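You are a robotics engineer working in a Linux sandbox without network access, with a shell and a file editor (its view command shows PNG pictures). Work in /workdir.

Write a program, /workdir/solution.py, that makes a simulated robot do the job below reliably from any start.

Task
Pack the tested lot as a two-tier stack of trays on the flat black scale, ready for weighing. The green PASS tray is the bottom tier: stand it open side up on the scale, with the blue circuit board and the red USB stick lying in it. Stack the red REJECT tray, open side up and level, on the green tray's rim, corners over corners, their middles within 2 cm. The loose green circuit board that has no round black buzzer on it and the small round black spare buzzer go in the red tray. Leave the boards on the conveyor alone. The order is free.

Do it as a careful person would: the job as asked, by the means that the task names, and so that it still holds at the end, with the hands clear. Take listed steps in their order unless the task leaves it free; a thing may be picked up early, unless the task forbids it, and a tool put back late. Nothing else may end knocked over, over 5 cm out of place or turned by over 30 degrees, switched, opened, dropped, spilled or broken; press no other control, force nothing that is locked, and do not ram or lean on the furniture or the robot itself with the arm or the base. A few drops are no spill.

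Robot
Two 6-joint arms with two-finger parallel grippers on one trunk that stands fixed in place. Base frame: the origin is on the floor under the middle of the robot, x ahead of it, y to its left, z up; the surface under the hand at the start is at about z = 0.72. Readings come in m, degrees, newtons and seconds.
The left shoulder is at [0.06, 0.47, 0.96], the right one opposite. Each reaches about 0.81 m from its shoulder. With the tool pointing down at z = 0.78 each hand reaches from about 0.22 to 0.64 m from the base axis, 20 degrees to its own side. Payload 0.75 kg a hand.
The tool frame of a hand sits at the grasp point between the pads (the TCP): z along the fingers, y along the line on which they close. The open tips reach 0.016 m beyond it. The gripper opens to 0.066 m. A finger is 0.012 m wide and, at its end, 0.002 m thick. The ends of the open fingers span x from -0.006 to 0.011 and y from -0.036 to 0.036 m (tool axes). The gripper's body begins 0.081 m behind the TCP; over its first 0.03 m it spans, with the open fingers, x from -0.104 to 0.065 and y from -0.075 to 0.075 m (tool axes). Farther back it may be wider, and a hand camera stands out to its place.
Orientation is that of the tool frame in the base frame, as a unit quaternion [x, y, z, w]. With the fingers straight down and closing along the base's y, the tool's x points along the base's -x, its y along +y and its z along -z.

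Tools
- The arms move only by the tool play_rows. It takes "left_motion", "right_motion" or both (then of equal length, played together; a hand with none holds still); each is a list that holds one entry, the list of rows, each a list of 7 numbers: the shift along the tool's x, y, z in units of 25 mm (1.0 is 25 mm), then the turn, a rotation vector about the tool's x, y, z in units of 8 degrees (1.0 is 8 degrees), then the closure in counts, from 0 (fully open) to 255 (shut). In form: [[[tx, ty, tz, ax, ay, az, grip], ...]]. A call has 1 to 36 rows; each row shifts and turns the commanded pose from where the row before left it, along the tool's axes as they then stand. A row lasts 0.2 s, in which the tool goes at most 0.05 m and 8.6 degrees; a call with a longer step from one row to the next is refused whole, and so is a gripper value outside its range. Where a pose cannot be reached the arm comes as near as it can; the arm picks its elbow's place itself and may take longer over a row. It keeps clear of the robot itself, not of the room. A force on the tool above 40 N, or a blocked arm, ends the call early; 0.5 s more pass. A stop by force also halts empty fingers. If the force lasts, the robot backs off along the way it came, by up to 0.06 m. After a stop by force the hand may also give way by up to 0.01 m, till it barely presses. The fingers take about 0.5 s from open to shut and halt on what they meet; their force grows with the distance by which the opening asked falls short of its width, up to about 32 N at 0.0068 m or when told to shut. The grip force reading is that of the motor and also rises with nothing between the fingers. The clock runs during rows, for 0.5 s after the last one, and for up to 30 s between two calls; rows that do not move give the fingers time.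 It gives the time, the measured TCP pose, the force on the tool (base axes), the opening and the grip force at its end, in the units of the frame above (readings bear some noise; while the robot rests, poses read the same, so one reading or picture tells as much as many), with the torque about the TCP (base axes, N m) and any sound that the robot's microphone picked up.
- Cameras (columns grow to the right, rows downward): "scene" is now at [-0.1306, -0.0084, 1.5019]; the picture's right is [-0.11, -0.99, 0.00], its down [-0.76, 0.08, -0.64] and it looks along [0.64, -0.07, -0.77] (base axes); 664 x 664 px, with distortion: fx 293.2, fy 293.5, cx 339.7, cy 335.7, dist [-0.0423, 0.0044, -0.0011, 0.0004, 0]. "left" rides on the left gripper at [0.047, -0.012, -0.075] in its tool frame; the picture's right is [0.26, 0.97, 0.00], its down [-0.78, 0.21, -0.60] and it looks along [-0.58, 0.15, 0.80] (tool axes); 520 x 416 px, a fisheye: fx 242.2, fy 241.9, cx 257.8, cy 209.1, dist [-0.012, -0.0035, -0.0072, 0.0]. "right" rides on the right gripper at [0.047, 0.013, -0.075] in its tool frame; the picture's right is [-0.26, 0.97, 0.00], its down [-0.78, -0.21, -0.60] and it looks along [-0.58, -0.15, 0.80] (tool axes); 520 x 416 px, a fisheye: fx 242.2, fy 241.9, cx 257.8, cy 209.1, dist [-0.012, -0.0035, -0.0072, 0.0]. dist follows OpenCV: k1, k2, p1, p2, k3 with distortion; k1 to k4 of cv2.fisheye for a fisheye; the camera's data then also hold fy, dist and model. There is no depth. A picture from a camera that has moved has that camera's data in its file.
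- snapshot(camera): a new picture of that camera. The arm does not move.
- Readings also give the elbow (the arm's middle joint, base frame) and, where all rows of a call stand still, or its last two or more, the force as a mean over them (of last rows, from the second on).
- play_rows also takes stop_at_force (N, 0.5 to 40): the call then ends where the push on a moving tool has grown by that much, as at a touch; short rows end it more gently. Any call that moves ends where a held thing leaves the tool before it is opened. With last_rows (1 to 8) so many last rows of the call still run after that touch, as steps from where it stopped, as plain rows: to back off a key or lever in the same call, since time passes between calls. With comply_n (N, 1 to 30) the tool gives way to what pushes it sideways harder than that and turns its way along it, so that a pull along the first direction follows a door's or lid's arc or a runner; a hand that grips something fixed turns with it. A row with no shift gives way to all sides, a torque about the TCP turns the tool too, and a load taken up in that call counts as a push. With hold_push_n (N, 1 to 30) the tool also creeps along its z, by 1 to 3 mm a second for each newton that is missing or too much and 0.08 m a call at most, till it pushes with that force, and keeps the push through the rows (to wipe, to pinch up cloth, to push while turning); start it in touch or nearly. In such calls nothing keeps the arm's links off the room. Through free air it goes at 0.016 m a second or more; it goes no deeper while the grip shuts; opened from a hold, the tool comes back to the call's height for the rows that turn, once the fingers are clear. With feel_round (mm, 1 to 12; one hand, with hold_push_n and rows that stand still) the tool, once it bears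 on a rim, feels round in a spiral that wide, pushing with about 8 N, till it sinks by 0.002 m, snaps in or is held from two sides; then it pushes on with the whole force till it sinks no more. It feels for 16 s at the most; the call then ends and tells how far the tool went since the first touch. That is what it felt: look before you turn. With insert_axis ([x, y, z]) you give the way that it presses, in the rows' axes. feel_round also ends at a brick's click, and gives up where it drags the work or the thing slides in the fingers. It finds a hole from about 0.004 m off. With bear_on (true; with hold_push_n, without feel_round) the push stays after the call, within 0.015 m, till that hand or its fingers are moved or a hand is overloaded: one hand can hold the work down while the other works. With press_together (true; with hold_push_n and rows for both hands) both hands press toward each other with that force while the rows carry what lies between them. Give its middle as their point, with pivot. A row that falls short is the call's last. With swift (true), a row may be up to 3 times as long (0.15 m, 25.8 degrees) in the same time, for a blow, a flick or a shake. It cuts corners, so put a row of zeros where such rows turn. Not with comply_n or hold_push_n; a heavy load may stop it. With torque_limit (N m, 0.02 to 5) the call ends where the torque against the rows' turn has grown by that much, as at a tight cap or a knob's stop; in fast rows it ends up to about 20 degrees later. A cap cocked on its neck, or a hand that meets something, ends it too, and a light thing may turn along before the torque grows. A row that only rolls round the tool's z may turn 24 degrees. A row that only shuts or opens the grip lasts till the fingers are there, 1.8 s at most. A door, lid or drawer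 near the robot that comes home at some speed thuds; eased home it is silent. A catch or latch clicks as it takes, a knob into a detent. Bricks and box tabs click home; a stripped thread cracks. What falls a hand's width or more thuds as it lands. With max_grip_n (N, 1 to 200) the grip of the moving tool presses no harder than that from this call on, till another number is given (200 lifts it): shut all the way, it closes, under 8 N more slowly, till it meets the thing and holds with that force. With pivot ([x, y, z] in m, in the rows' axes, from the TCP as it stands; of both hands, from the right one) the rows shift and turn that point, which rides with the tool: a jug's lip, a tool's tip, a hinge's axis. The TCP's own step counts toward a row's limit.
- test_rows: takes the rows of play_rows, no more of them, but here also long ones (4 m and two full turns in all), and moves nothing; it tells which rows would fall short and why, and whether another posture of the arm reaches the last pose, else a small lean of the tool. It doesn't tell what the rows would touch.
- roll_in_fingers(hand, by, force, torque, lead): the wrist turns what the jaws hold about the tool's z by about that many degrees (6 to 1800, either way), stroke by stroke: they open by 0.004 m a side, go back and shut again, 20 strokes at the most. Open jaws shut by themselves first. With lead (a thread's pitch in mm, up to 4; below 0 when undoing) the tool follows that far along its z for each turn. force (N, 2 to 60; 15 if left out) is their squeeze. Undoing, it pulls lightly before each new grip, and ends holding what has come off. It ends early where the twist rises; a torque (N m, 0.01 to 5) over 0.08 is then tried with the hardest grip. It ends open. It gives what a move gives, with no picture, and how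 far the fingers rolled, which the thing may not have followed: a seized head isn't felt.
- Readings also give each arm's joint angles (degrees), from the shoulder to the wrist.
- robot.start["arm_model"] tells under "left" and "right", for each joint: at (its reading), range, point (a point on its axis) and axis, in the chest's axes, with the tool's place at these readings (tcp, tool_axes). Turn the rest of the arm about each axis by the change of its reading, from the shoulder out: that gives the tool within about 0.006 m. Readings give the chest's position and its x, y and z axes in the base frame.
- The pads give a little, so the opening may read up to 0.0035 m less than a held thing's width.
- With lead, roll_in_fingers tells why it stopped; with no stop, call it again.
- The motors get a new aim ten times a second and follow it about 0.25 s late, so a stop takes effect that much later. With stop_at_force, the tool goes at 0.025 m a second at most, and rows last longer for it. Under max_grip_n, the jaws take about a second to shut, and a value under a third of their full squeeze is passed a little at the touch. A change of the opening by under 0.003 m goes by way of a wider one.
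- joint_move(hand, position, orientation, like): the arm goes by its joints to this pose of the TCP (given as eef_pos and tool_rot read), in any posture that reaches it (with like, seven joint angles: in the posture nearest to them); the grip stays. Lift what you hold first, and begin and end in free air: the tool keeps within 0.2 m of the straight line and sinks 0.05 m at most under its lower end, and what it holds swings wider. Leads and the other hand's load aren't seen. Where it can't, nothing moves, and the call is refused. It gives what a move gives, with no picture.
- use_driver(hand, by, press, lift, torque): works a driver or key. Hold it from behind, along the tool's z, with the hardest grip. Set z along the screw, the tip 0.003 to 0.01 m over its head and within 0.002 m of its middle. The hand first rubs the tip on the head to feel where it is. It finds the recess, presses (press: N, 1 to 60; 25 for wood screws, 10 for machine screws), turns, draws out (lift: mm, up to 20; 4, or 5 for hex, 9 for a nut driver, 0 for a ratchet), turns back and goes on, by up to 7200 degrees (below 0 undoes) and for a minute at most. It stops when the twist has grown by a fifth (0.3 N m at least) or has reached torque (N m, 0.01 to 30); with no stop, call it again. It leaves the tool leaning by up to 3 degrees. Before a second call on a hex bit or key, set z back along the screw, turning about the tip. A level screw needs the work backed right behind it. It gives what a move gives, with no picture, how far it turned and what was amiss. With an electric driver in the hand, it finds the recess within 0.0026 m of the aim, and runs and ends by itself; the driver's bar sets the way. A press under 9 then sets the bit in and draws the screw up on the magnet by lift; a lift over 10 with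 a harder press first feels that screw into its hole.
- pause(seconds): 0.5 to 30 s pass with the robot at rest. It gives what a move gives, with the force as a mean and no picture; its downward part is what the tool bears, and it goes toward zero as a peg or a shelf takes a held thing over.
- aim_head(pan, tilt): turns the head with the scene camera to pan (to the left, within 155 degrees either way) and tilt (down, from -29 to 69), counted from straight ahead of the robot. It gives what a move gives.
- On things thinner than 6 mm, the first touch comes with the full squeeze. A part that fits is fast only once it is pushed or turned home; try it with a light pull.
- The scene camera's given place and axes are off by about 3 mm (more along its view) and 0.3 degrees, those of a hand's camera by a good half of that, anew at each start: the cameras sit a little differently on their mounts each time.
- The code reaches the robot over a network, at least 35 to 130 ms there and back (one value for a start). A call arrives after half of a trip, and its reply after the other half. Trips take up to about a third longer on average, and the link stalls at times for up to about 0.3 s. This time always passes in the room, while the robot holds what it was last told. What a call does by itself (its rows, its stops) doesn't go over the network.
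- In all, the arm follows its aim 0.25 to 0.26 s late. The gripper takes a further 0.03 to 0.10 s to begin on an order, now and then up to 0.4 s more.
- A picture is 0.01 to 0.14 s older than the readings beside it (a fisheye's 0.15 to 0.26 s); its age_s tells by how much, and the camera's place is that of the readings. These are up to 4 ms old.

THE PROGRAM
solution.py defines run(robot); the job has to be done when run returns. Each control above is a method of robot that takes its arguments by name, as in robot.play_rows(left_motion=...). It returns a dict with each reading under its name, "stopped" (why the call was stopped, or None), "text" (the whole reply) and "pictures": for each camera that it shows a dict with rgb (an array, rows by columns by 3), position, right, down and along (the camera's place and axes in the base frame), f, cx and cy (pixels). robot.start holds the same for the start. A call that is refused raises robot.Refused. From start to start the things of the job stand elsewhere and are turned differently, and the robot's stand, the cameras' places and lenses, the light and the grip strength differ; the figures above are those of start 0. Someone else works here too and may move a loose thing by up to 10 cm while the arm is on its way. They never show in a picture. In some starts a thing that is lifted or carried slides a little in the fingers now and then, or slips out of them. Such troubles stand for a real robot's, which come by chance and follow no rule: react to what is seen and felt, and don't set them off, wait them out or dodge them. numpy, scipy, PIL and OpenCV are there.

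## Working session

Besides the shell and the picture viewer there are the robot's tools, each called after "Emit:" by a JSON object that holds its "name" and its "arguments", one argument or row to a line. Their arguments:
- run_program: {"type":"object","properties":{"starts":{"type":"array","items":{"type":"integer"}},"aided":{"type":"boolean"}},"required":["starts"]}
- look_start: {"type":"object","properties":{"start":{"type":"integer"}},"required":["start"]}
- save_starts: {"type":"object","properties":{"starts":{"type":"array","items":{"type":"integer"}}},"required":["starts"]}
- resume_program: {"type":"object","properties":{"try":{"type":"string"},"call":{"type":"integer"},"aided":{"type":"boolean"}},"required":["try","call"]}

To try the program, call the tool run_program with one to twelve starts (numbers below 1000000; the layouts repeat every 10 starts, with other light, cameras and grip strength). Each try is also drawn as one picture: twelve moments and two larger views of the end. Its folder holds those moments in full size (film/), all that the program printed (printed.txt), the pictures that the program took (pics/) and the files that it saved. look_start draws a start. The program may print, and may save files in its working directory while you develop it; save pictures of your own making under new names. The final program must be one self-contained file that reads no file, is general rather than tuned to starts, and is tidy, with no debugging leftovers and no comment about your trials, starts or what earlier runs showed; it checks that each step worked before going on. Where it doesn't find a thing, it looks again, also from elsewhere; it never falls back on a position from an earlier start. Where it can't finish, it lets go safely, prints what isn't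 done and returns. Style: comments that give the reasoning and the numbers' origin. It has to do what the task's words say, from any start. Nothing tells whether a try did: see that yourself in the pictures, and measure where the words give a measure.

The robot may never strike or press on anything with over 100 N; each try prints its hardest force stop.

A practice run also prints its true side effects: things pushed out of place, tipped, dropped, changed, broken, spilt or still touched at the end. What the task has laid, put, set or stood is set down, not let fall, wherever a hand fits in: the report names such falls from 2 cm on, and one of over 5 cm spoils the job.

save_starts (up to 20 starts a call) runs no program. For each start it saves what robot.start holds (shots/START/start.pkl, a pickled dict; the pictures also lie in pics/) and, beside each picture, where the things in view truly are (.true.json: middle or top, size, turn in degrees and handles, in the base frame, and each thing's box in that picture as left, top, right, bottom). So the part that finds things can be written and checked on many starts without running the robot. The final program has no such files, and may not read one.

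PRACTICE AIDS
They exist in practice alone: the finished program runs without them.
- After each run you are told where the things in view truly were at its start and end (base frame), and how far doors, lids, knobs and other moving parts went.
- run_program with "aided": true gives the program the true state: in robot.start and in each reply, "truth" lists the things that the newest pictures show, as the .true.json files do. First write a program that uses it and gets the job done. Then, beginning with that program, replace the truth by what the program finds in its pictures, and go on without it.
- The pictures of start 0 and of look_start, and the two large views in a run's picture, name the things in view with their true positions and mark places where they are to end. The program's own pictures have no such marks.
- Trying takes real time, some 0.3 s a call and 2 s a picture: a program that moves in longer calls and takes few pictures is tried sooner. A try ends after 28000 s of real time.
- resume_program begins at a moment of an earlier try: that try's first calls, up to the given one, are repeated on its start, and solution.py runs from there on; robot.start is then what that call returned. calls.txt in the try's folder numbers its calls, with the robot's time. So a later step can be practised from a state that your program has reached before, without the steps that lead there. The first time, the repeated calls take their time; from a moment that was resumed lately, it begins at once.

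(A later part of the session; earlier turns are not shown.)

View /workdir/v/a.png

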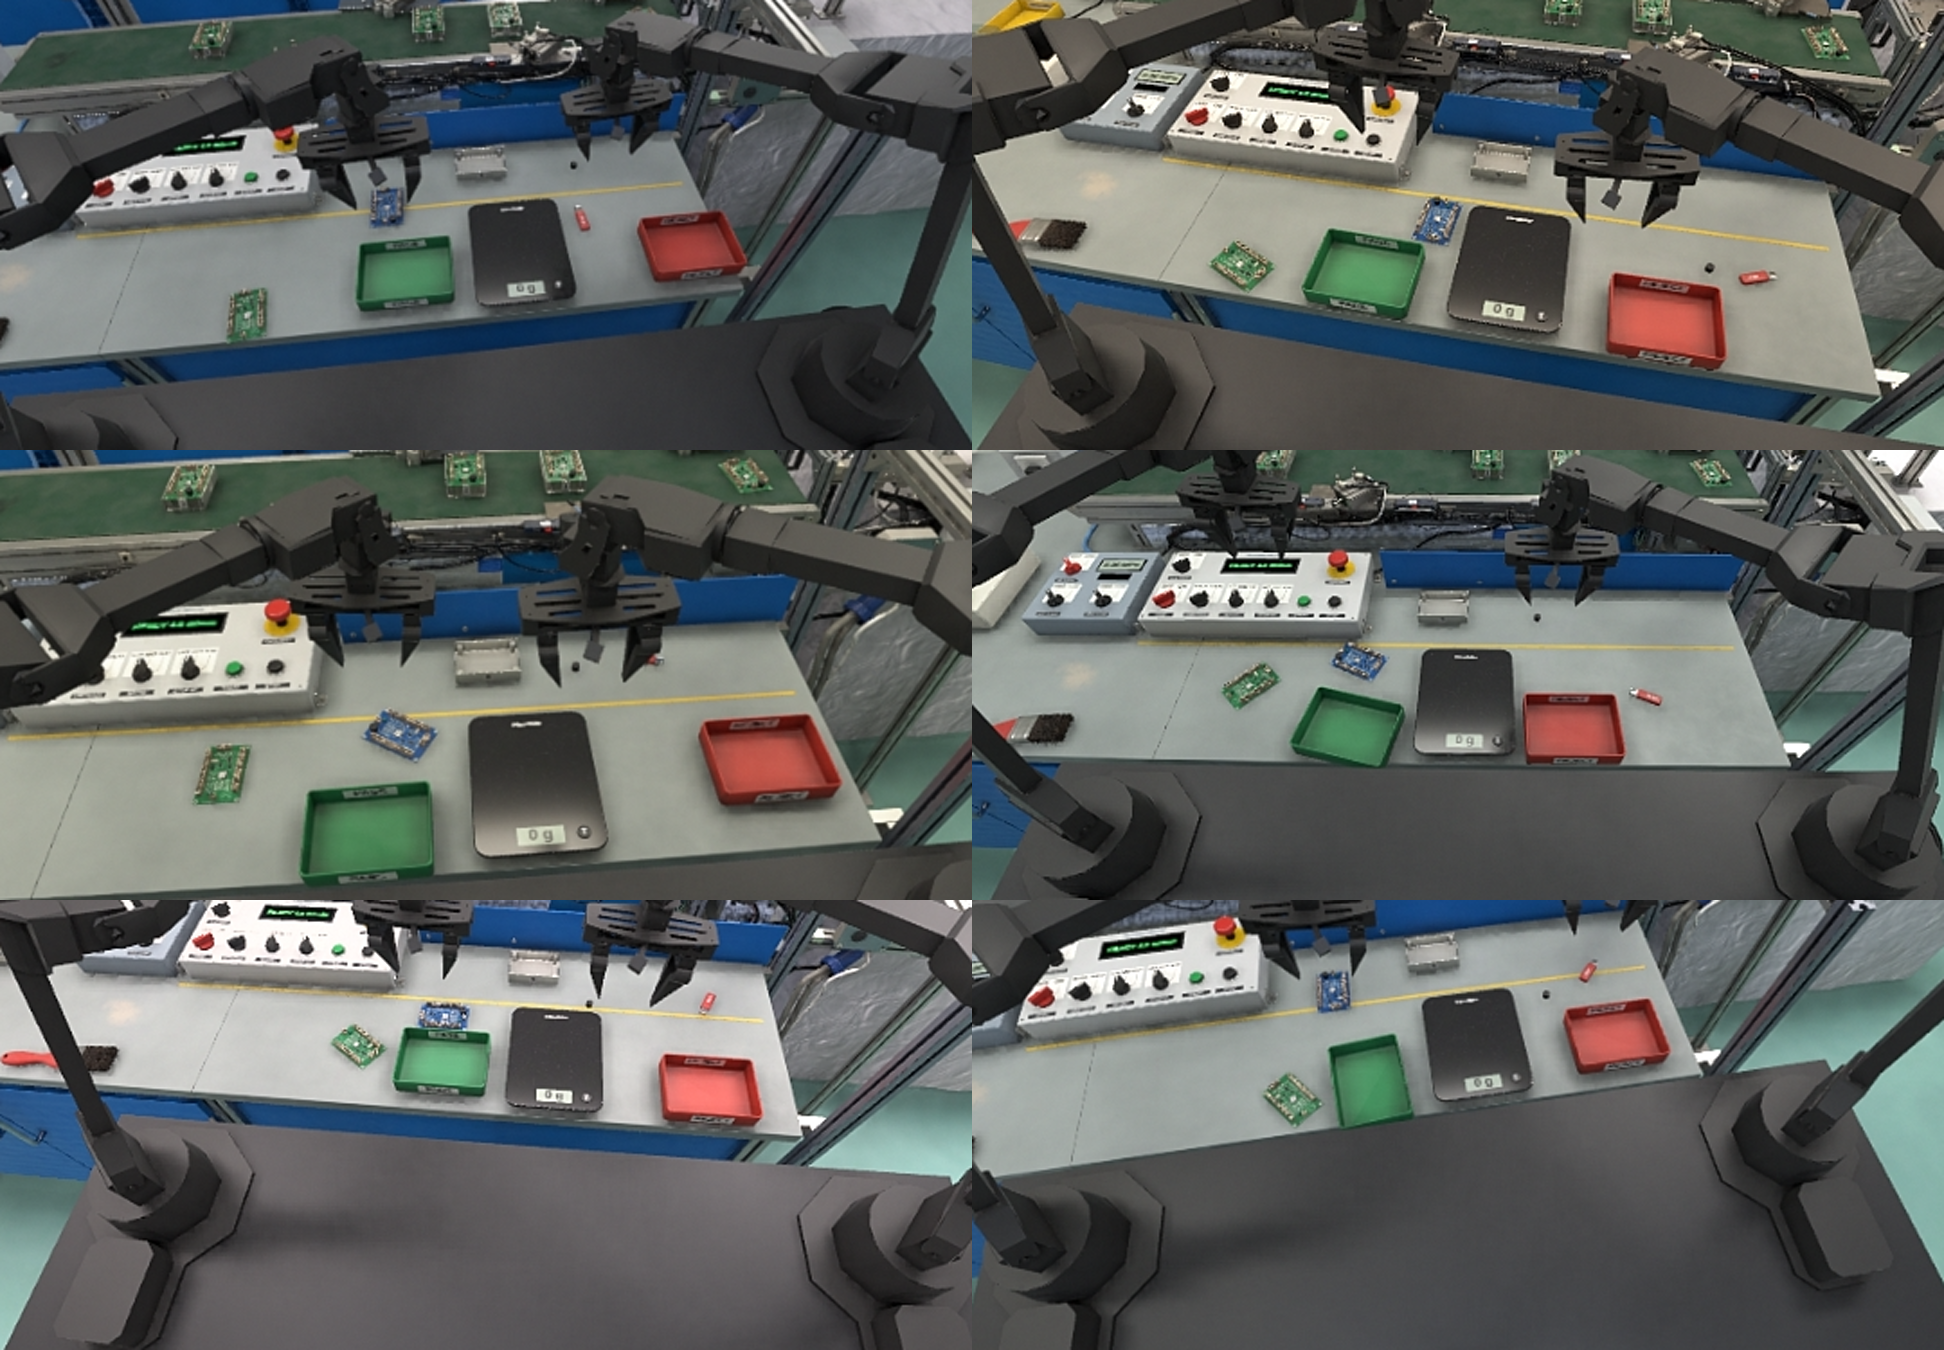

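View /workdir/v/b.png

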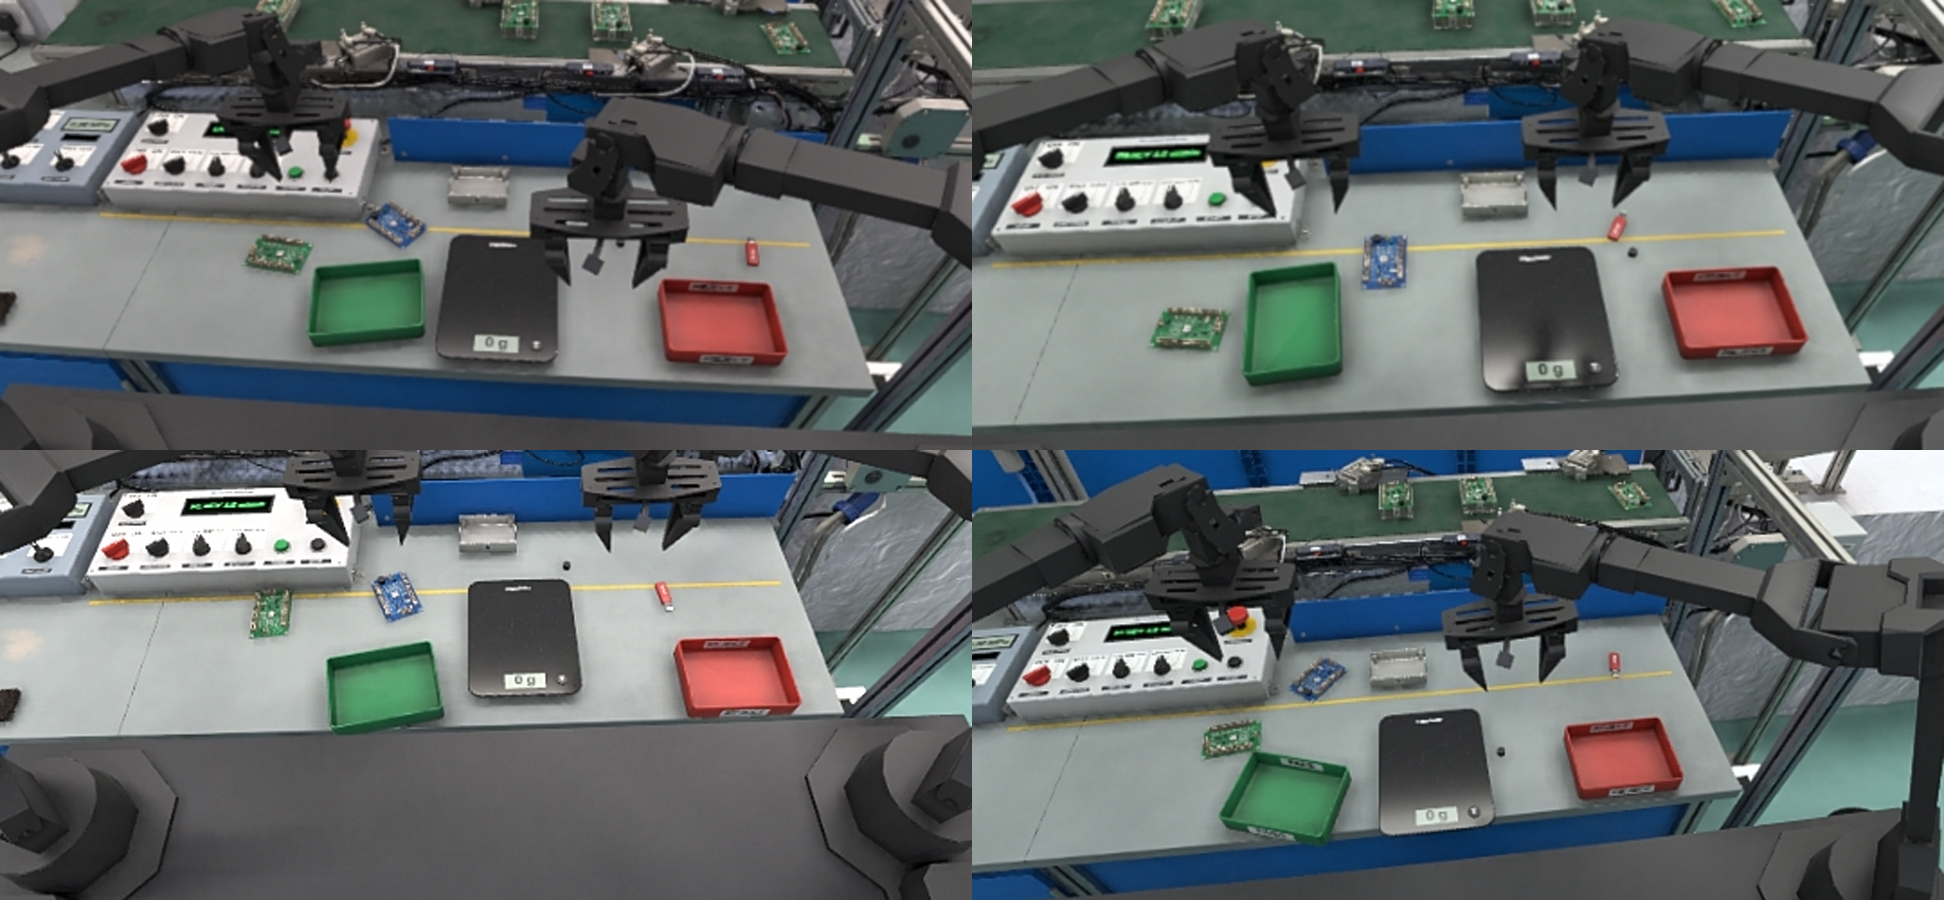

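```bash
cd /workdir; python3 -c "
import cv2,numpy as np
a=[cv2.resize(cv2.imread(f'shots/{i}/pics/000_{c}.png'),None,fx=1.8,fy=1.8,interpolation=cv2.INTER_CUBIC) for i,c in [(2,'left'),(2,'right'),(6,'left'),(7,'right')]]
cv2.imwrite('v/a.png',np.vstack([np.hstack(a[:2]),np.hstack(a[2:])]))
"; cat shots/2/pics/000_left.true.json | head -c 1500
```

```text
{"time_s": 0.0, "things": [{"name": "pass tray", "centre": [0.294, 0.134, 0.737], "size": [0.16, 0.12, 0.035], "yaw": -89.0, "tilt": 0, "foot_top_z": [0.72, 0.755], "box": [209, -45, 405, 88]}, {"name": "kitchen scale pan", "top": [0.378, -0.082, 0.738], "size": [0.146, 0.14], "yaw": -90.0}, {"name": "circuit board", "centre": [0.457, 0.101, 0.727], "size": [0.062, 0.094, 0.013], "yaw": 148.0, "tilt": 0, "foot_top_z": [0.72, 0.733], "box": [191, 88, 279, 168]}, {"name": "pass tray", "top": [0.294, 0.134, 0.723], "size": [0.148, 0.108], "yaw": -89.0}, {"name": "usb stick", "centre": [0.575, -0.283, 0.724], "size": [0.058, 0.018, 0.009], "yaw": -105.0, "tilt": 0, "foot_top_z": [0.72, 0.729]}, {"name": "reject tray", "centre": [0.365, -0.406, 0.737], "size": [0.16, 0.12, 0.035], "yaw": -90.0, "tilt": 0, "foot_top_z": [0.72, 0.755]}, {"name": "circuit board without a buzzer", "centre": [0.407, 0.346, 0.726], "size": [0.062, 0.094, 0.012], "yaw": -90.0, "tilt": 0, "foot_top_z": [0.72, 0.732], "box": [369, 100, 433, 173]}, {"name": "reject tray", "top": [0.365, -0.406, 0.723], "size": [0.148, 0.108], "yaw": -90.0}, {"name": "spare buzzer", "centre": [0.565, -0.17, 0.725], "size": [0.013, 0.013, 0.01], "yaw": -38.0, "tilt": 0, "foot_top_z": [0.72, 0.73]}, {"name": "kitchen scale tare button", "centre": [0.274, -0.137, 0.739], "handles": [[0.274, -0.137, 0.741]], "moves": "slides", "axis": [0.0, 0.0, -1.0], "now": -0.0, "shut_open":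 [0.0, 0.002], "box": [71, -18, 98, 6]}, {"name": "k
```

View /workdir/v/a.png

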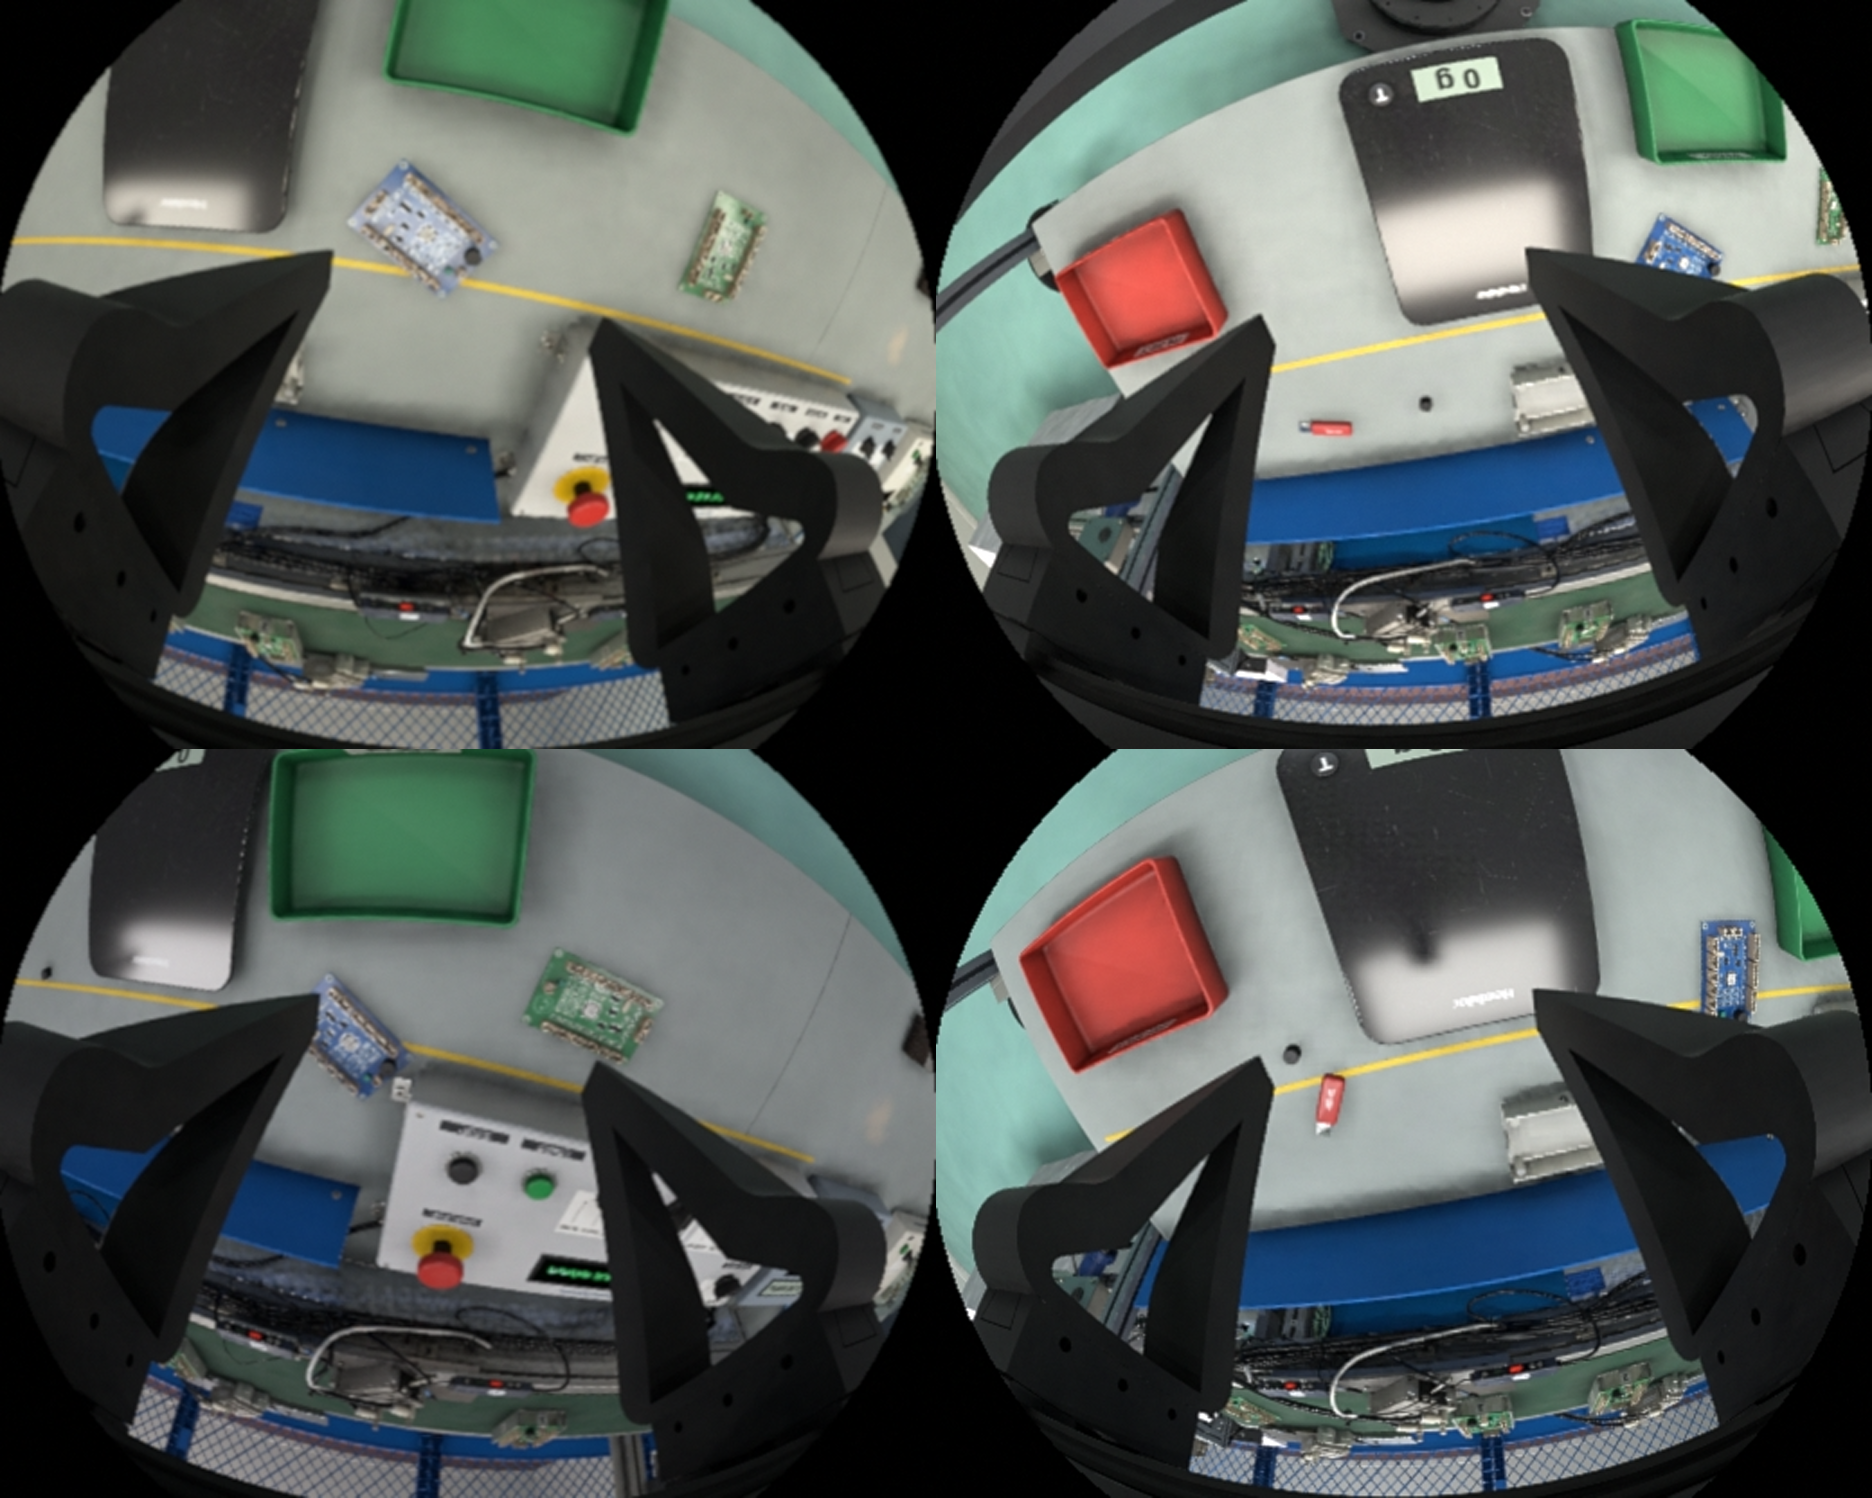

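```bash
cd /workdir; mkdir -p dev; cat > dev/base.py <<'E'
import numpy as np, cv2, pickle, time
from scipy.spatial.transform import Rotation as Rot

LOG=[]
def keep(tag, r, **kw):
    d={k:v for k,v in r.items() if k not in ('arm_model',)}
    d['tag']=tag; d.update(kw); LOG.append(d)
def dump():
    pickle.dump(LOG, open('log.pkl','wb'))

def down_rot(yaw_deg, lean_deg=0.0):
    """tool pointing down; at yaw 0 the tool's x is along -x. lean about tool y."""
    R=Rot.from_euler('z',yaw_deg,degrees=True).as_matrix()@np.diag([-1.,1,-1])
    return R@Rot.from_euler('y',lean_deg,degrees=True).as_matrix()

class Arm:
    def __init__(s, robot, side):
        s.robot=robot; s.side=side; s.grip=0
        s.read(robot.start); s.cp=s.p.copy(); s.cR=s.R.copy()
    def read(s,r):
        s.r=r
        s.p=np.array(r[s.side+'_eef_pos']); s.R=Rot.from_quat(r[s.side+'_tool_rot']).as_matrix()
    def rows(s,p,R,step=0.03,turn=7.0,still=0):
        rv=Rot.from_matrix(s.cR.T@R).as_rotvec()
        n=int(max(1,np.ceil(np.linalg.norm(p-s.cp)/step),np.ceil(np.degrees(np.linalg.norm(rv))/turn)))
        rows=[]; Rc=s.cR.copy(); d=(p-s.cp)/n
        for i in range(n):
            rows.append(list(Rc.T@d/0.025)+list(np.degrees(rv)/n/8)+[s.grip])
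            Rc=Rc@Rot.from_rotvec(rv/n).as_matrix()
        rows+=[[0]*6+[s.grip]]*still
        return [[float(x) for x in r] for r in rows]
    def go(s,p,R,step=0.03,turn=7.0,still=0,show=True,**kw):
        p=np.array(p,float)
        rows=s.rows(p,R,step,turn,still)
        for i in range(0,len(rows),36):
            r=s.robot.play_rows(**{s.side+'_motion':[rows[i:i+36]]},**kw)
        s.cp=p.copy(); s.cR=R.copy(); s.read(r)
        if show: s.show()
        return r
    def show(s):
        r=s.r
        print(s.side,'t',r['t'],'cmd',s.cp.round(4),'err mm',((s.p-s.cp)*1000).round(1),'rot err',np.degrees(Rot.from_matrix(s.R@s.cR.T).as_rotvec()).round(1),'F',r[s.side+'_force'],'gap',r[s.side+'_finger_gap'],r[s.side+'_finger_force'],'q',r[s.side+'_joint angles'],'stop',r['stopped'],'pics',list(r.get('pictures',{})))
def thing(r,name):
    for t in r['truth']:
        if t['name']==name and 'centre' in t: return t
E
cat > dev/e1.py <<'E'
def run(robot):
    L=Arm(robot,'left'); Rr=Arm(robot,'right')
    print(type(robot.start['truth']), str(robot.start['truth'])[:300])
    keep('start',robot.start)
    st=robot.start
    try:
        b=thing(st,'circuit board'); g=thing(st,'circuit board without a buzzer'); gt=thing(st,'pass tray'); rt=thing(st,'reject tray')
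        for name,o in [('blue',b),('green',g)]:
            yaw=(o['yaw']+90+90)%180-90
            c=np.array(o['centre'])
            for z in [0.87,0.82,0.78,0.765]:
                r=L.go([c[0],c[1],z],down_rot(yaw))
                if z==0.87: print(r['text'])
                r=robot.snapshot(camera='left'); keep(f'{name}{z}',r,cp=L.cp,cR=L.cR)
                if z==0.87: print(r['text'])
            r=L.go([c[0],c[1],0.87],down_rot(yaw))
        c=np.array(gt['centre'])
        for dy,z in [(0,0.87),(0,0.82),(0.08,0.82),(0.08,0.795)]:
            r=L.go([c[0]+0.03,c[1]+dy,z],down_rot(0))
            r=robot.snapshot(camera='left'); keep(f'gt{z}',r,cp=L.cp,cR=L.cR)
        r=L.go([c[0]+0.03,c[1]+0.2,0.9],down_rot(0))
        r=robot.snapshot(camera='left'); keep(f'gtside',r,cp=L.cp,cR=L.cR)
        r=L.go([c[0],c[1]+0.17,0.8],down_rot(90))
        r=robot.snapshot(camera='left'); keep(f'gtside',r,cp=L.cp,cR=L.cR)
        r=L.go([c[0],c[1]+0.17,0.9],down_rot(0))
        for name in ['usb stick','spare buzzer']:
            o=thing(st,name); c=np.array(o['centre'])
            for z in [0.85,0.78]:
                r=Rr.go([c[0],c[1],z],down_rot(0))
                r=robot.snapshot(camera='right'); keep(f'{name}{z}',r,cp=Rr.cp,cR=Rr.cR)
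            r=Rr.go([c[0],c[1],0.85],down_rot(0))
        c=np.array(rt['centre'])
        r=Rr.go([c[0]+0.15,c[1],0.85],down_rot(0))
        r=Rr.go([c[0]+0.15,c[1],0.775],down_rot(0))
        r=robot.snapshot(camera='right'); keep(f'rt',r,cp=Rr.cp,cR=Rr.cR)
        r=Rr.go([c[0]+0.15,c[1],0.775],down_rot(0,25))
        r=robot.snapshot(camera='right'); keep(f'rt',r,cp=Rr.cp,cR=Rr.cR)
        r=Rr.go([c[0]+0.1,c[1],0.9],down_rot(0))
    finally:
        dump()
E
cat dev/base.py dev/e1.py > solution.py
```

```text
(no output)
```

Emit:
{"name": "run_program", "arguments": {
  "starts": [0],
  "aided": true
}}

```text
start 0: the program ran to its end; ended at 43 s after 47 calls; force stops 0; side effects: none; picture: runs/002_start0/film.png
truly, at the start (base frame, m): pass tray middle [0.38, 0.102, 0.737], turned -90.0 degrees; kitchen scale pan top [0.428, -0.098, 0.738], turned -90.0 degrees; circuit board middle [0.546, 0.141, 0.727], turned -89.0 degrees; pass tray top [0.38, 0.102, 0.723], turned -90.0 degrees; usb stick middle [0.474, -0.226, 0.724], turned 5.0 degrees; reject tray middle [0.378, -0.402, 0.737], turned -90.0 degrees; circuit board without a buzzer middle [0.337, 0.368, 0.726], turned -82.0 degrees; reject tray top [0.378, -0.402, 0.723], turned -90.0 degrees; spare buzzer middle [0.612, -0.239, 0.725], turned -11.0 degrees; kitchen scale tare button middle [0.324, -0.153, 0.739], slid to -0.0 (shut 0.0, open 0.002); kitchen scale middle [0.41, -0.098, 0.729], turned -90.0 degrees; number five board carrier middle [0.63, -0.048, 0.733], turned 0.0 degrees; right switch lead middle [0.774, -0.233, 0.853]; right cylinder cable middle [0.782, -0.191, 0.851]; right fibre loop middle [0.79, -0.29, 0.829]; black stop button middle [0.6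, 0.33, 0.779], slid to -0.0 (shut 0.0, open 0.005)
truly, at the end (base frame, m): pass tray middle [0.38, 0.102, 0.737], turned -90.0 degrees; kitchen scale pan top [0.428, -0.098, 0.738], turned -90.0 degrees; circuit board middle [0.546, 0.141, 0.727], turned -89.0 degrees; pass tray top [0.38, 0.102, 0.723], turned -90.0 degrees; usb stick middle [0.474, -0.226, 0.724], turned 5.0 degrees; reject tray middle [0.378, -0.402, 0.737], turned -90.0 degrees; circuit board without a buzzer middle [0.337, 0.368, 0.726], turned -82.0 degrees; reject tray top [0.378, -0.402, 0.723], turned -90.0 degrees; right second amplifier lead middle [0.792, -0.384, 0.822]; kitchen scale tare button middle [0.324, -0.153, 0.739], slid to -0.0 (shut 0.0, open 0.002); right fibre loop middle [0.79, -0.29, 0.829]; red emergency stop middle [0.695, 0.335, 0.799], slid to 0.0 (shut 0.0, open 0.008); right switch lead middle [0.774, -0.233, 0.853]; kitchen scale middle [0.41, -0.098, 0.729], turned -90.0 degrees; speed dial middle [0.6, 0.525, 0.784], turned to 60.0 degrees (shut 0.0, open 120.0); right cylinder cable middle [0.782, -0.191, 0.851]
truly, parts that move: kitchen scale tare button slides from 0 (shut) to 2 (open) mm: -0 at the start, -0 to -0 on the way, -0 at the end; black stop button slides from 0 (shut) to 5 (open) mm: -0 at the start, -0 to -0 on the way, -0 at the end; red emergency stop slides from 0 (shut) to 8 (open) mm: 0 at the start, 0 to 0 on the way, 0 at the end; green start button slides from 0 (shut) to 5 (open) mm: -0 at the start, -0 to -0 on the way, -0 at the end; station selector turns from 0 (shut) to 120 (open) degrees: 60 at the start, 60 to 60 on the way, 60 at the end; speed dial turns from 0 (shut) to 120 (open) degrees: 60 at the start, 60 to 60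 on the way, 60 at the end; direction switch turns from 0 (shut) to 90 (open) degrees: 90 at the start, 90 to 90 on the way, 90 at the end; right near clamp jaw slides from 0 (shut) to 60 (open) mm: 0.3 at the start, 0.3 to 0.3 on the way, 0.3 at the end
 1.7 -3.7  8.1] rot err [-0.7 -0.6  0. ] F [3.2, -3.3, 5.8] gap 0.0657 0.1 q [39.6, 32.7, 0.0, 93.6, 0.3, 52.9, 39.4] stop None pics []
left t 22.0 cmd [0.41  0.302 0.9  ] err mm [ 2.  -1.8 -8.1] rot err [-0.2  0.7  0. ] F [13.8, -7.6, -4.1] gap 0.0657 0.2 q [25.6, 13.9, 0.0, 105.0, 0.5, 61.7, 25.3] stop None pics []
left t 25.2 cmd [0.38  0.272 0.8  ] err mm [ 2.8 -2.5  7.5] rot err [-0.9 -0.6 -0.2] F [3.4, -1.2, 6.3] gap 0.0657 0.1 q [31.6, 21.1, 0.0, 113.7, 0.8, 44.3, 120.8] stop None pics []
left t 28.5 cmd [0.38  0.272 0.9  ] err mm [-4.   0.7 -9.9] rot err [0.3 1.4 0.1] F [-1.3, -0.8, -9.5] gap 0.0657 0.0 q [31.7, 11.6, 0.0, 108.9, 0.5, 60.8, 31.5] stop None pics []
right t 29.8 cmd [ 0.474 -0.226  0.85 ] err mm [-2.7 -0.2  4.3] rot err [0.1 0.2 0.2] F [-13.7, -7.0, 1.8] gap 0.0658 0.0 q [30.6, 31.7, 0.0, 84.0, 0.3, 64.5, 30.2] stop None pics []
right t 31.1 cmd [ 0.474 -0.226  0.78 ] err mm [2.8 2.1 8. ] rot err [ 0.5 -0.3  0.2] F [-0.2, -0.1, 4.3] gap 0.0658 0.0 q [30.5, 38.7, 0.0, 85.5, 0.3, 55.2, 30.0] stop None pics []
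right t 32.4 cmd [ 0.474 -0.226  0.85 ] err mm [ -4.4  -2.8 -15.8] rot err [-0.8  1.8  0.1] F [-0.9, -0.1, -8.5] gap 0.0658 0.0 q [30.4, 34.1, 0.0, 84.0, 0.3, 63.9, 30.1] stop None pics []
right t 34.1 cmd [ 0.612 -0.239  0.85 ] err mm [-0.1  0.9  3.8] rot err [0.3 0.  0. ] F [-10.8, -2.9, 2.9] gap 0.0658 0.1 q [22.7, 68.3, 0.0, 14.5, 0.4, 97.2, 22.7] stop None pics []
right t 35.4 cmd [ 0.612 -0.239  0.78 ] err mm [1.1 2.  3.8] rot err [0.3 0.  0. ] F [7.7, 3.0, 3.0] gap 0.0658 0.0 q [22.7, 68.7, 0.0, 27.1, 0.4, 84.1, 22.6] stop None pics []
right t 36.6 cmd [ 0.612 -0.239  0.85 ] err mm [-0.3  0.6 -1.7] rot err [0.3 0.3 0. ] F [-10.6, -5.0, 1.8] gap 0.0658 0.0 q [22.7, 68.4, 0.0, 15.2, 0.4, 96.6, 22.7] stop None pics []
right t 38.7 cmd [ 0.528 -0.402  0.85 ] err mm [ -1.3   2.1 -12.7] rot err [0.2 1.6 0.1] F [18.8, 3.4, -4.0] gap 0.0658 0.1 q [8.3, 33.0, 0.0, 85.3, 0.5, 63.3, 8.0] stop None pics []
right t 39.9 cmd [ 0.528 -0.402  0.775] err mm [3.2 2.9 7.6] rot err [ 0.6 -0.6  0.1] F [3.6, 1.3, 4.5] gap 0.0658 0.1 q [8.3, 38.1, 0.0, 88.1, 0.6, 53.2, 7.9] stop None pics []
right t 41.4 cmd [ 0.528 -0.402  0.775] err mm [0.2 3.1 2.8] rot err [ 0.4 -0.5  0.3] F [-22.5, -2.0, 4.4] gap 0.0658 0.0 q [7.3, 55.6, 0.0, 58.2, 3.2, 90.6, 6.3] stop None pics []
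right t 43.0 cmd [ 0.478 -0.402  0.9  ] err mm [ 0.5  0.2 -9.8] rot err [0.6 1.5 0. ] F [16.6, 1.8, -2.1] gap 0.0658 0.1 q [8.9, 20.1, 0.0, 95.8, 0.9, 65.5, 8.5] stop None pics []
```

```bash
cd /workdir; ls runs/002_start0 runs/002_start0/pics | head -60; head -c 5000 runs/002_start0/printed.txt; head -5 runs/002_start0/calls.txt | cut -c1-300
```

```text
runs/002_start0:
calls.txt
film
film.png
log.pkl
pics
printed.txt
solution.py

runs/002_start0/pics:
000_left.json
000_left.png
000_right.json
000_right.png
000_scene.json
000_scene.png
002_left.json
002_left.png
004_left.json
004_left.png
006_left.json
006_left.png
009_left.json
009_left.png
012_left.json
012_left.png
015_left.json
015_left.png
017_left.json
017_left.png
019_left.json
019_left.png
023_left.json
023_left.png
025_left.json
025_left.png
027_left.json
027_left.png
029_left.json
029_left.png
032_left.json
032_left.png
034_left.json
034_left.png
038_right.json
038_right.png
040_right.json
040_right.png
044_right.json
044_right.png
046_right.json
046_right.png
051_right.json
051_right.png
053_right.json
053_right.png
<class 'list'> [{'name': 'pass tray', 'centre': [0.38, 0.102, 0.737], 'size': [0.16, 0.12, 0.035], 'yaw': -90.0, 'tilt': 0, 'foot_top_z': [0.72, 0.755]}, {'name': 'kitchen scale pan', 'top': [0.428, -0.098, 0.738], 'size': [0.146, 0.14], 'yaw': -90.0}, {'name': 'circuit board', 'centre': [0.546, 0.141, 0.727], 'si
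left t 2.5 cmd [0.546 0.141 0.87 ] err mm [ 0.3 -2.   5.2] rot err [-0.7 -0.3 -0.1] F [-28.4, 18.9, -2.8] gap 0.0657 0.2 q [34.1, 58.1, 0.0, 30.6, 0.4, 90.7, 35.0] stop None pics []
t: 2.5
left_eef_pos: [0.5463, 0.139, 0.8752]
left_tool_rot: [-0.008, 1.0, -0.006, 0.003]
left_force: [-28.4, 18.9, -2.8]
left_wrist_torque: [-0.16, -0.42, 0.05]
left_finger_gap: 0.0657
left_finger_force: 0.2
left_joint angles: [34.1, 58.1, 0.0, 30.6, 0.4, 90.7, 35.0]
left_elbow: [0.2976, 0.3088, 1.0669]
right_eef_pos: [0.4291, -0.2358, 0.9479]
right_tool_rot: [0.0, 1.0, -0.002, -0.004]
right_force: [1.0, 1.3, 1.6]
right_wrist_torque: [-0.22, 0.12, -0.03]
right_finger_gap: 0.0658
right_finger_force: 0.1
right_joint angles: [32.4, 18.1, 0.0, 87.2, 0.1, 75.3, 32.3]
right_elbow: [0.185, -0.3892, 1.2267]
left joints allow a turn about the tool's z of: [210.0, -140.0]
chest position: [-0.0, -0.0, 0.96]
chest axes: [[1.0, 0.0, 0.0], [0.0, 1.0, 0.0], [0.0, 0.0, 1.0]]
head pan, tilt: [-6.3, 50.2]
taken
left t 3.7 cmd [0.546 0.141 0.82 ] err mm [ 1.6 -2.1  8.5] rot err [-0.8 -0.5 -0.1] F [5.9, -3.4, 6.0] gap 0.0657 0.0 q [34.1, 59.4, 0.0, 37.0, 0.4, 82.9, 34.9] stop None pics []
left t 4.8 cmd [0.546 0.141 0.78 ] err mm [ 1.9 -2.8  8.1] rot err [-0.8 -0.5  0. ] F [6.2, -4.4, 5.4] gap 0.0657 0.1 q [34.1, 62.3, 0.0, 39.0, 0.4, 78.0, 34.9] stop None pics []
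left t 5.7 cmd [0.546 0.141 0.765] err mm [ 2.1 -2.9  8.2] rot err [-0.8 -0.5  0. ] F [5.5, -4.5, 5.4] gap 0.0657 0.1 q [34.1, 63.6, 0.0, 39.3, 0.4, 76.4, 34.9] stop None pics []
left t 7.1 cmd [0.546 0.141 0.87 ] err mm [ -3.4   0.8 -23.9] rot err [ 1.   2.2 -0.1] F [-2.6, 2.5, -8.1] gap 0.0657 0.1 q [34.1, 61.3, 0.0, 29.9, 0.5, 91.2, 34.9] stop None pics []
left t 9.9 cmd [0.337 0.368 0.87 ] err mm [-0.8 -2.9 -3. ] rot err [-0.4  1.1 -0.3] F [12.8, -6.0, -2.8] gap 0.0657 0.1 q [20.4, 1.6, 0.0, 128.1, 0.9, 51.2, 27.4] stop None pics []
t: 9.9
left_eef_pos: [0.3362, 0.3651, 0.867]
left_tool_rot: [-0.067, 0.998, -0.003, -0.01]
left_force: [12.8, -6.0, -2.8]
left_wrist_torque: [0.18, 0.39, -0.02]
left_finger_gap: 0.0657
left_finger_force: 0.1
left_joint angles: [20.4, 1.6, 0.0, 128.1, 0.9, 51.2, 27.4]
left_elbow: [0.1238, 0.445, 1.2627]
right_eef_pos: [0.4292, -0.2359, 0.9479]
right_tool_rot: [0.0, 1.0, -0.002, -0.004]
right_force: [0.2, 1.4, 0.0]
right_wrist_torque: [-0.14, 0.04, 0.02]
right_finger_gap: 0.0658
right_finger_force: 0.0
right_joint angles: [32.4, 18.1, 0.0, 87.2, 0.1, 75.3, 32.3]
right_elbow: [0.185, -0.3892, 1.2267]
left joints allow a turn about the tool's z of: [200.0, -140.0]
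chest position: [-0.0, -0.0, 0.96]
chest axes: [[1.0, 0.0, 0.0], [0.0, 1.0, 0.0], [0.0, 0.0, 1.0]]
head pan, tilt: [-6.3, 50.2]
taken
left t 11.0 cmd [0.337 0.368 0.82 ] err mm [ 2.6 -3.   6.8] rot err [-0.8 -0.7 -0.1] F [3.0, -1.9, 7.2] gap 0.0657 0.1 q [20.3, 7.1, 0.0, 131.3, 0.9, 40.8, 27.4] stop None pics []
left t 12.0 cmd [0.337 0.368 0.78 ] err mm [ 3.4 -3.6  6.1] rot err [-0.9 -0.8  0.3] F [3.5, -1.6, 5.5] gap 0.0657 0.0 q [20.2, 14.1, 0.0, 132.5, 1.1, 32.4, 27.5] stop None pics []
left t 12.9 cmd [0.337 0.368 0.765] err mm [ 4.  -4.1  5.8] rot err [-0.9 -0.8  0.3] F [4.6, -0.9, 6.4] gap 0.0657 0.1 q [20.3, 17.1, 0.0, 132.5, 1.2, 29.4, 27.3] stop None pics []
left t 14.3 cmd [0.337 0.368 0.87 ] err mm [-4.8 -1.5 -7.1] rot err [-0.3  1.1 -0.2] F [-2.0, -0.1, -9.7] gap 0.0657 0.0 q [20.3, 1.5, 0.0, 129.3, 1.0, 50.3, 27.4] stop None pics []
left t 16.9 cmd [0.41  0.102 0.87 ] err mm [-0.   1.   4.4] rot err [-0.3  0.   0.2] F [-13.7, 15.5, -0.8] gap 0.0657 0.0 q [46.3, 35.4, 0.0, 73.3, 0.2, 71.1, 46.3] stop None pics []
left t 18.0 cmd [0.41  0.102 0.82 ] err mm [ 2.1 -2.6  9. ] rot err [-0.5 -0.2  0.2] F [3.6, -2.9, 5.6] gap 0.0657 0.0 q [46.4, 39.5, 0.0, 75.2, 0.2, 64.9, 46.5] stop None pics []
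left t 19.2 cmd [0.41  0.182 0.82 ] err mm [ -2.3  -1.  -10.5] rot err [0.7 1.1 0. ] F [14.3, -12.5, -4.5] gap 0.0657 0.0 q [39.7, 32.5, 0.0, 92.6, 0.2, 56.4, 39.5] stop None pics []
left t 20.1 cmd [0.41  0.182 0.795] err mm [ 1.7 -3.7  8.1] rot err [-0.7 -0.6  0. ] F [3.2, -3.3, 5.8] gap 0.0657 0.1 q [39.6, 32.7, 0.0, 93.6, 0.3, 52.9, 39.4] stop None pics []
left t 22.0 cmd [0.41  0.302 0.9  ] err mm [ 2.  -1.8 -8.1] rot err [-0.2  0.7  0. ] F [13.8, -7.6, -4.1] gap 0.0657 0.2 q [25.6, 13.9, 0.0, 105.0, 0.5, 61.7, 25.3] stop None pics []
left t 25.2 cmd [0.38  0.272 0.8  ] err mm [ 2.8 -2.5  7.5] rot err [-0.9 -0.6 -0.2] F [3.4, -1.2, 6.3] gap 0.0657 0.1 q [31.6, 21.1, 0.0, 113.7, 0.8, 44.3, 120.8] stop None pics []
left t 28.5 cmd [0.38  0.272 0.9  ] err mm [-4.   0.7 -9.9] rot err [0.3 1.4 0.1] F [-1.3, -0.8, -9.5] gap 0.0657 0.0 q [31.7, 11.6, 0.0, 108.9, 0.5, 60.8, 31.5] stop None pics [1 2.5 s play_rows
2 2.6 s snapshot
3 3.7 s play_rows
4 3.8 s snapshot
5 4.8 s play_rows
```

```bash
cd /workdir; cat > dev/sheet.py <<'E'
import sys,cv2,numpy as np,glob,os
def sheet(files,out,cols=3,fx=1.25,crop=None):
    ims=[]
    for f in files:
        im=cv2.imread(f)
        if crop: im=im[crop[1]:crop[3],crop[0]:crop[2]]
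        elif im.shape[0]!=416: im=cv2.resize(im[150:566,72:592],(520,416))
        im=cv2.resize(im,None,fx=fx,fy=fx,interpolation=cv2.INTER_CUBIC)
        cv2.putText(im,os.path.basename(f)[:-4],(5,18),0,0.6,(0,255,255),2)
        ims.append(im)
    while len(ims)%cols: ims.append(ims[0]*0)
    cv2.imwrite(out,np.vstack([np.hstack(ims[i:i+cols]) for i in range(0,len(ims),cols)]))
if __name__=='__main__':
    d=sys.argv[1]; cols=int(sys.argv[2]); fx=float(sys.argv[3])
    fs=[sorted(glob.glob(f'{d}/pics/{int(n):03d}_*.png'))[0] for n in sys.argv[4:]]
    sheet(fs,'v/a.png',cols,fx)
E
ls runs/002_start0/pics/*.png | xargs -n1 basename | tr '\n' ' '; python3 dev/sheet.py runs/002_start0 2 1.8 4 9 15 19
```

```text
000_left.png 000_right.png 000_scene.png 002_left.png 004_left.png 006_left.png 009_left.png 012_left.png 015_left.png 017_left.png 019_left.png 023_left.png 025_left.png 027_left.png 029_left.png 032_left.png 034_left.png 038_right.png 040_right.png 044_right.png 046_right.png 051_right.png 053_right.png 
```

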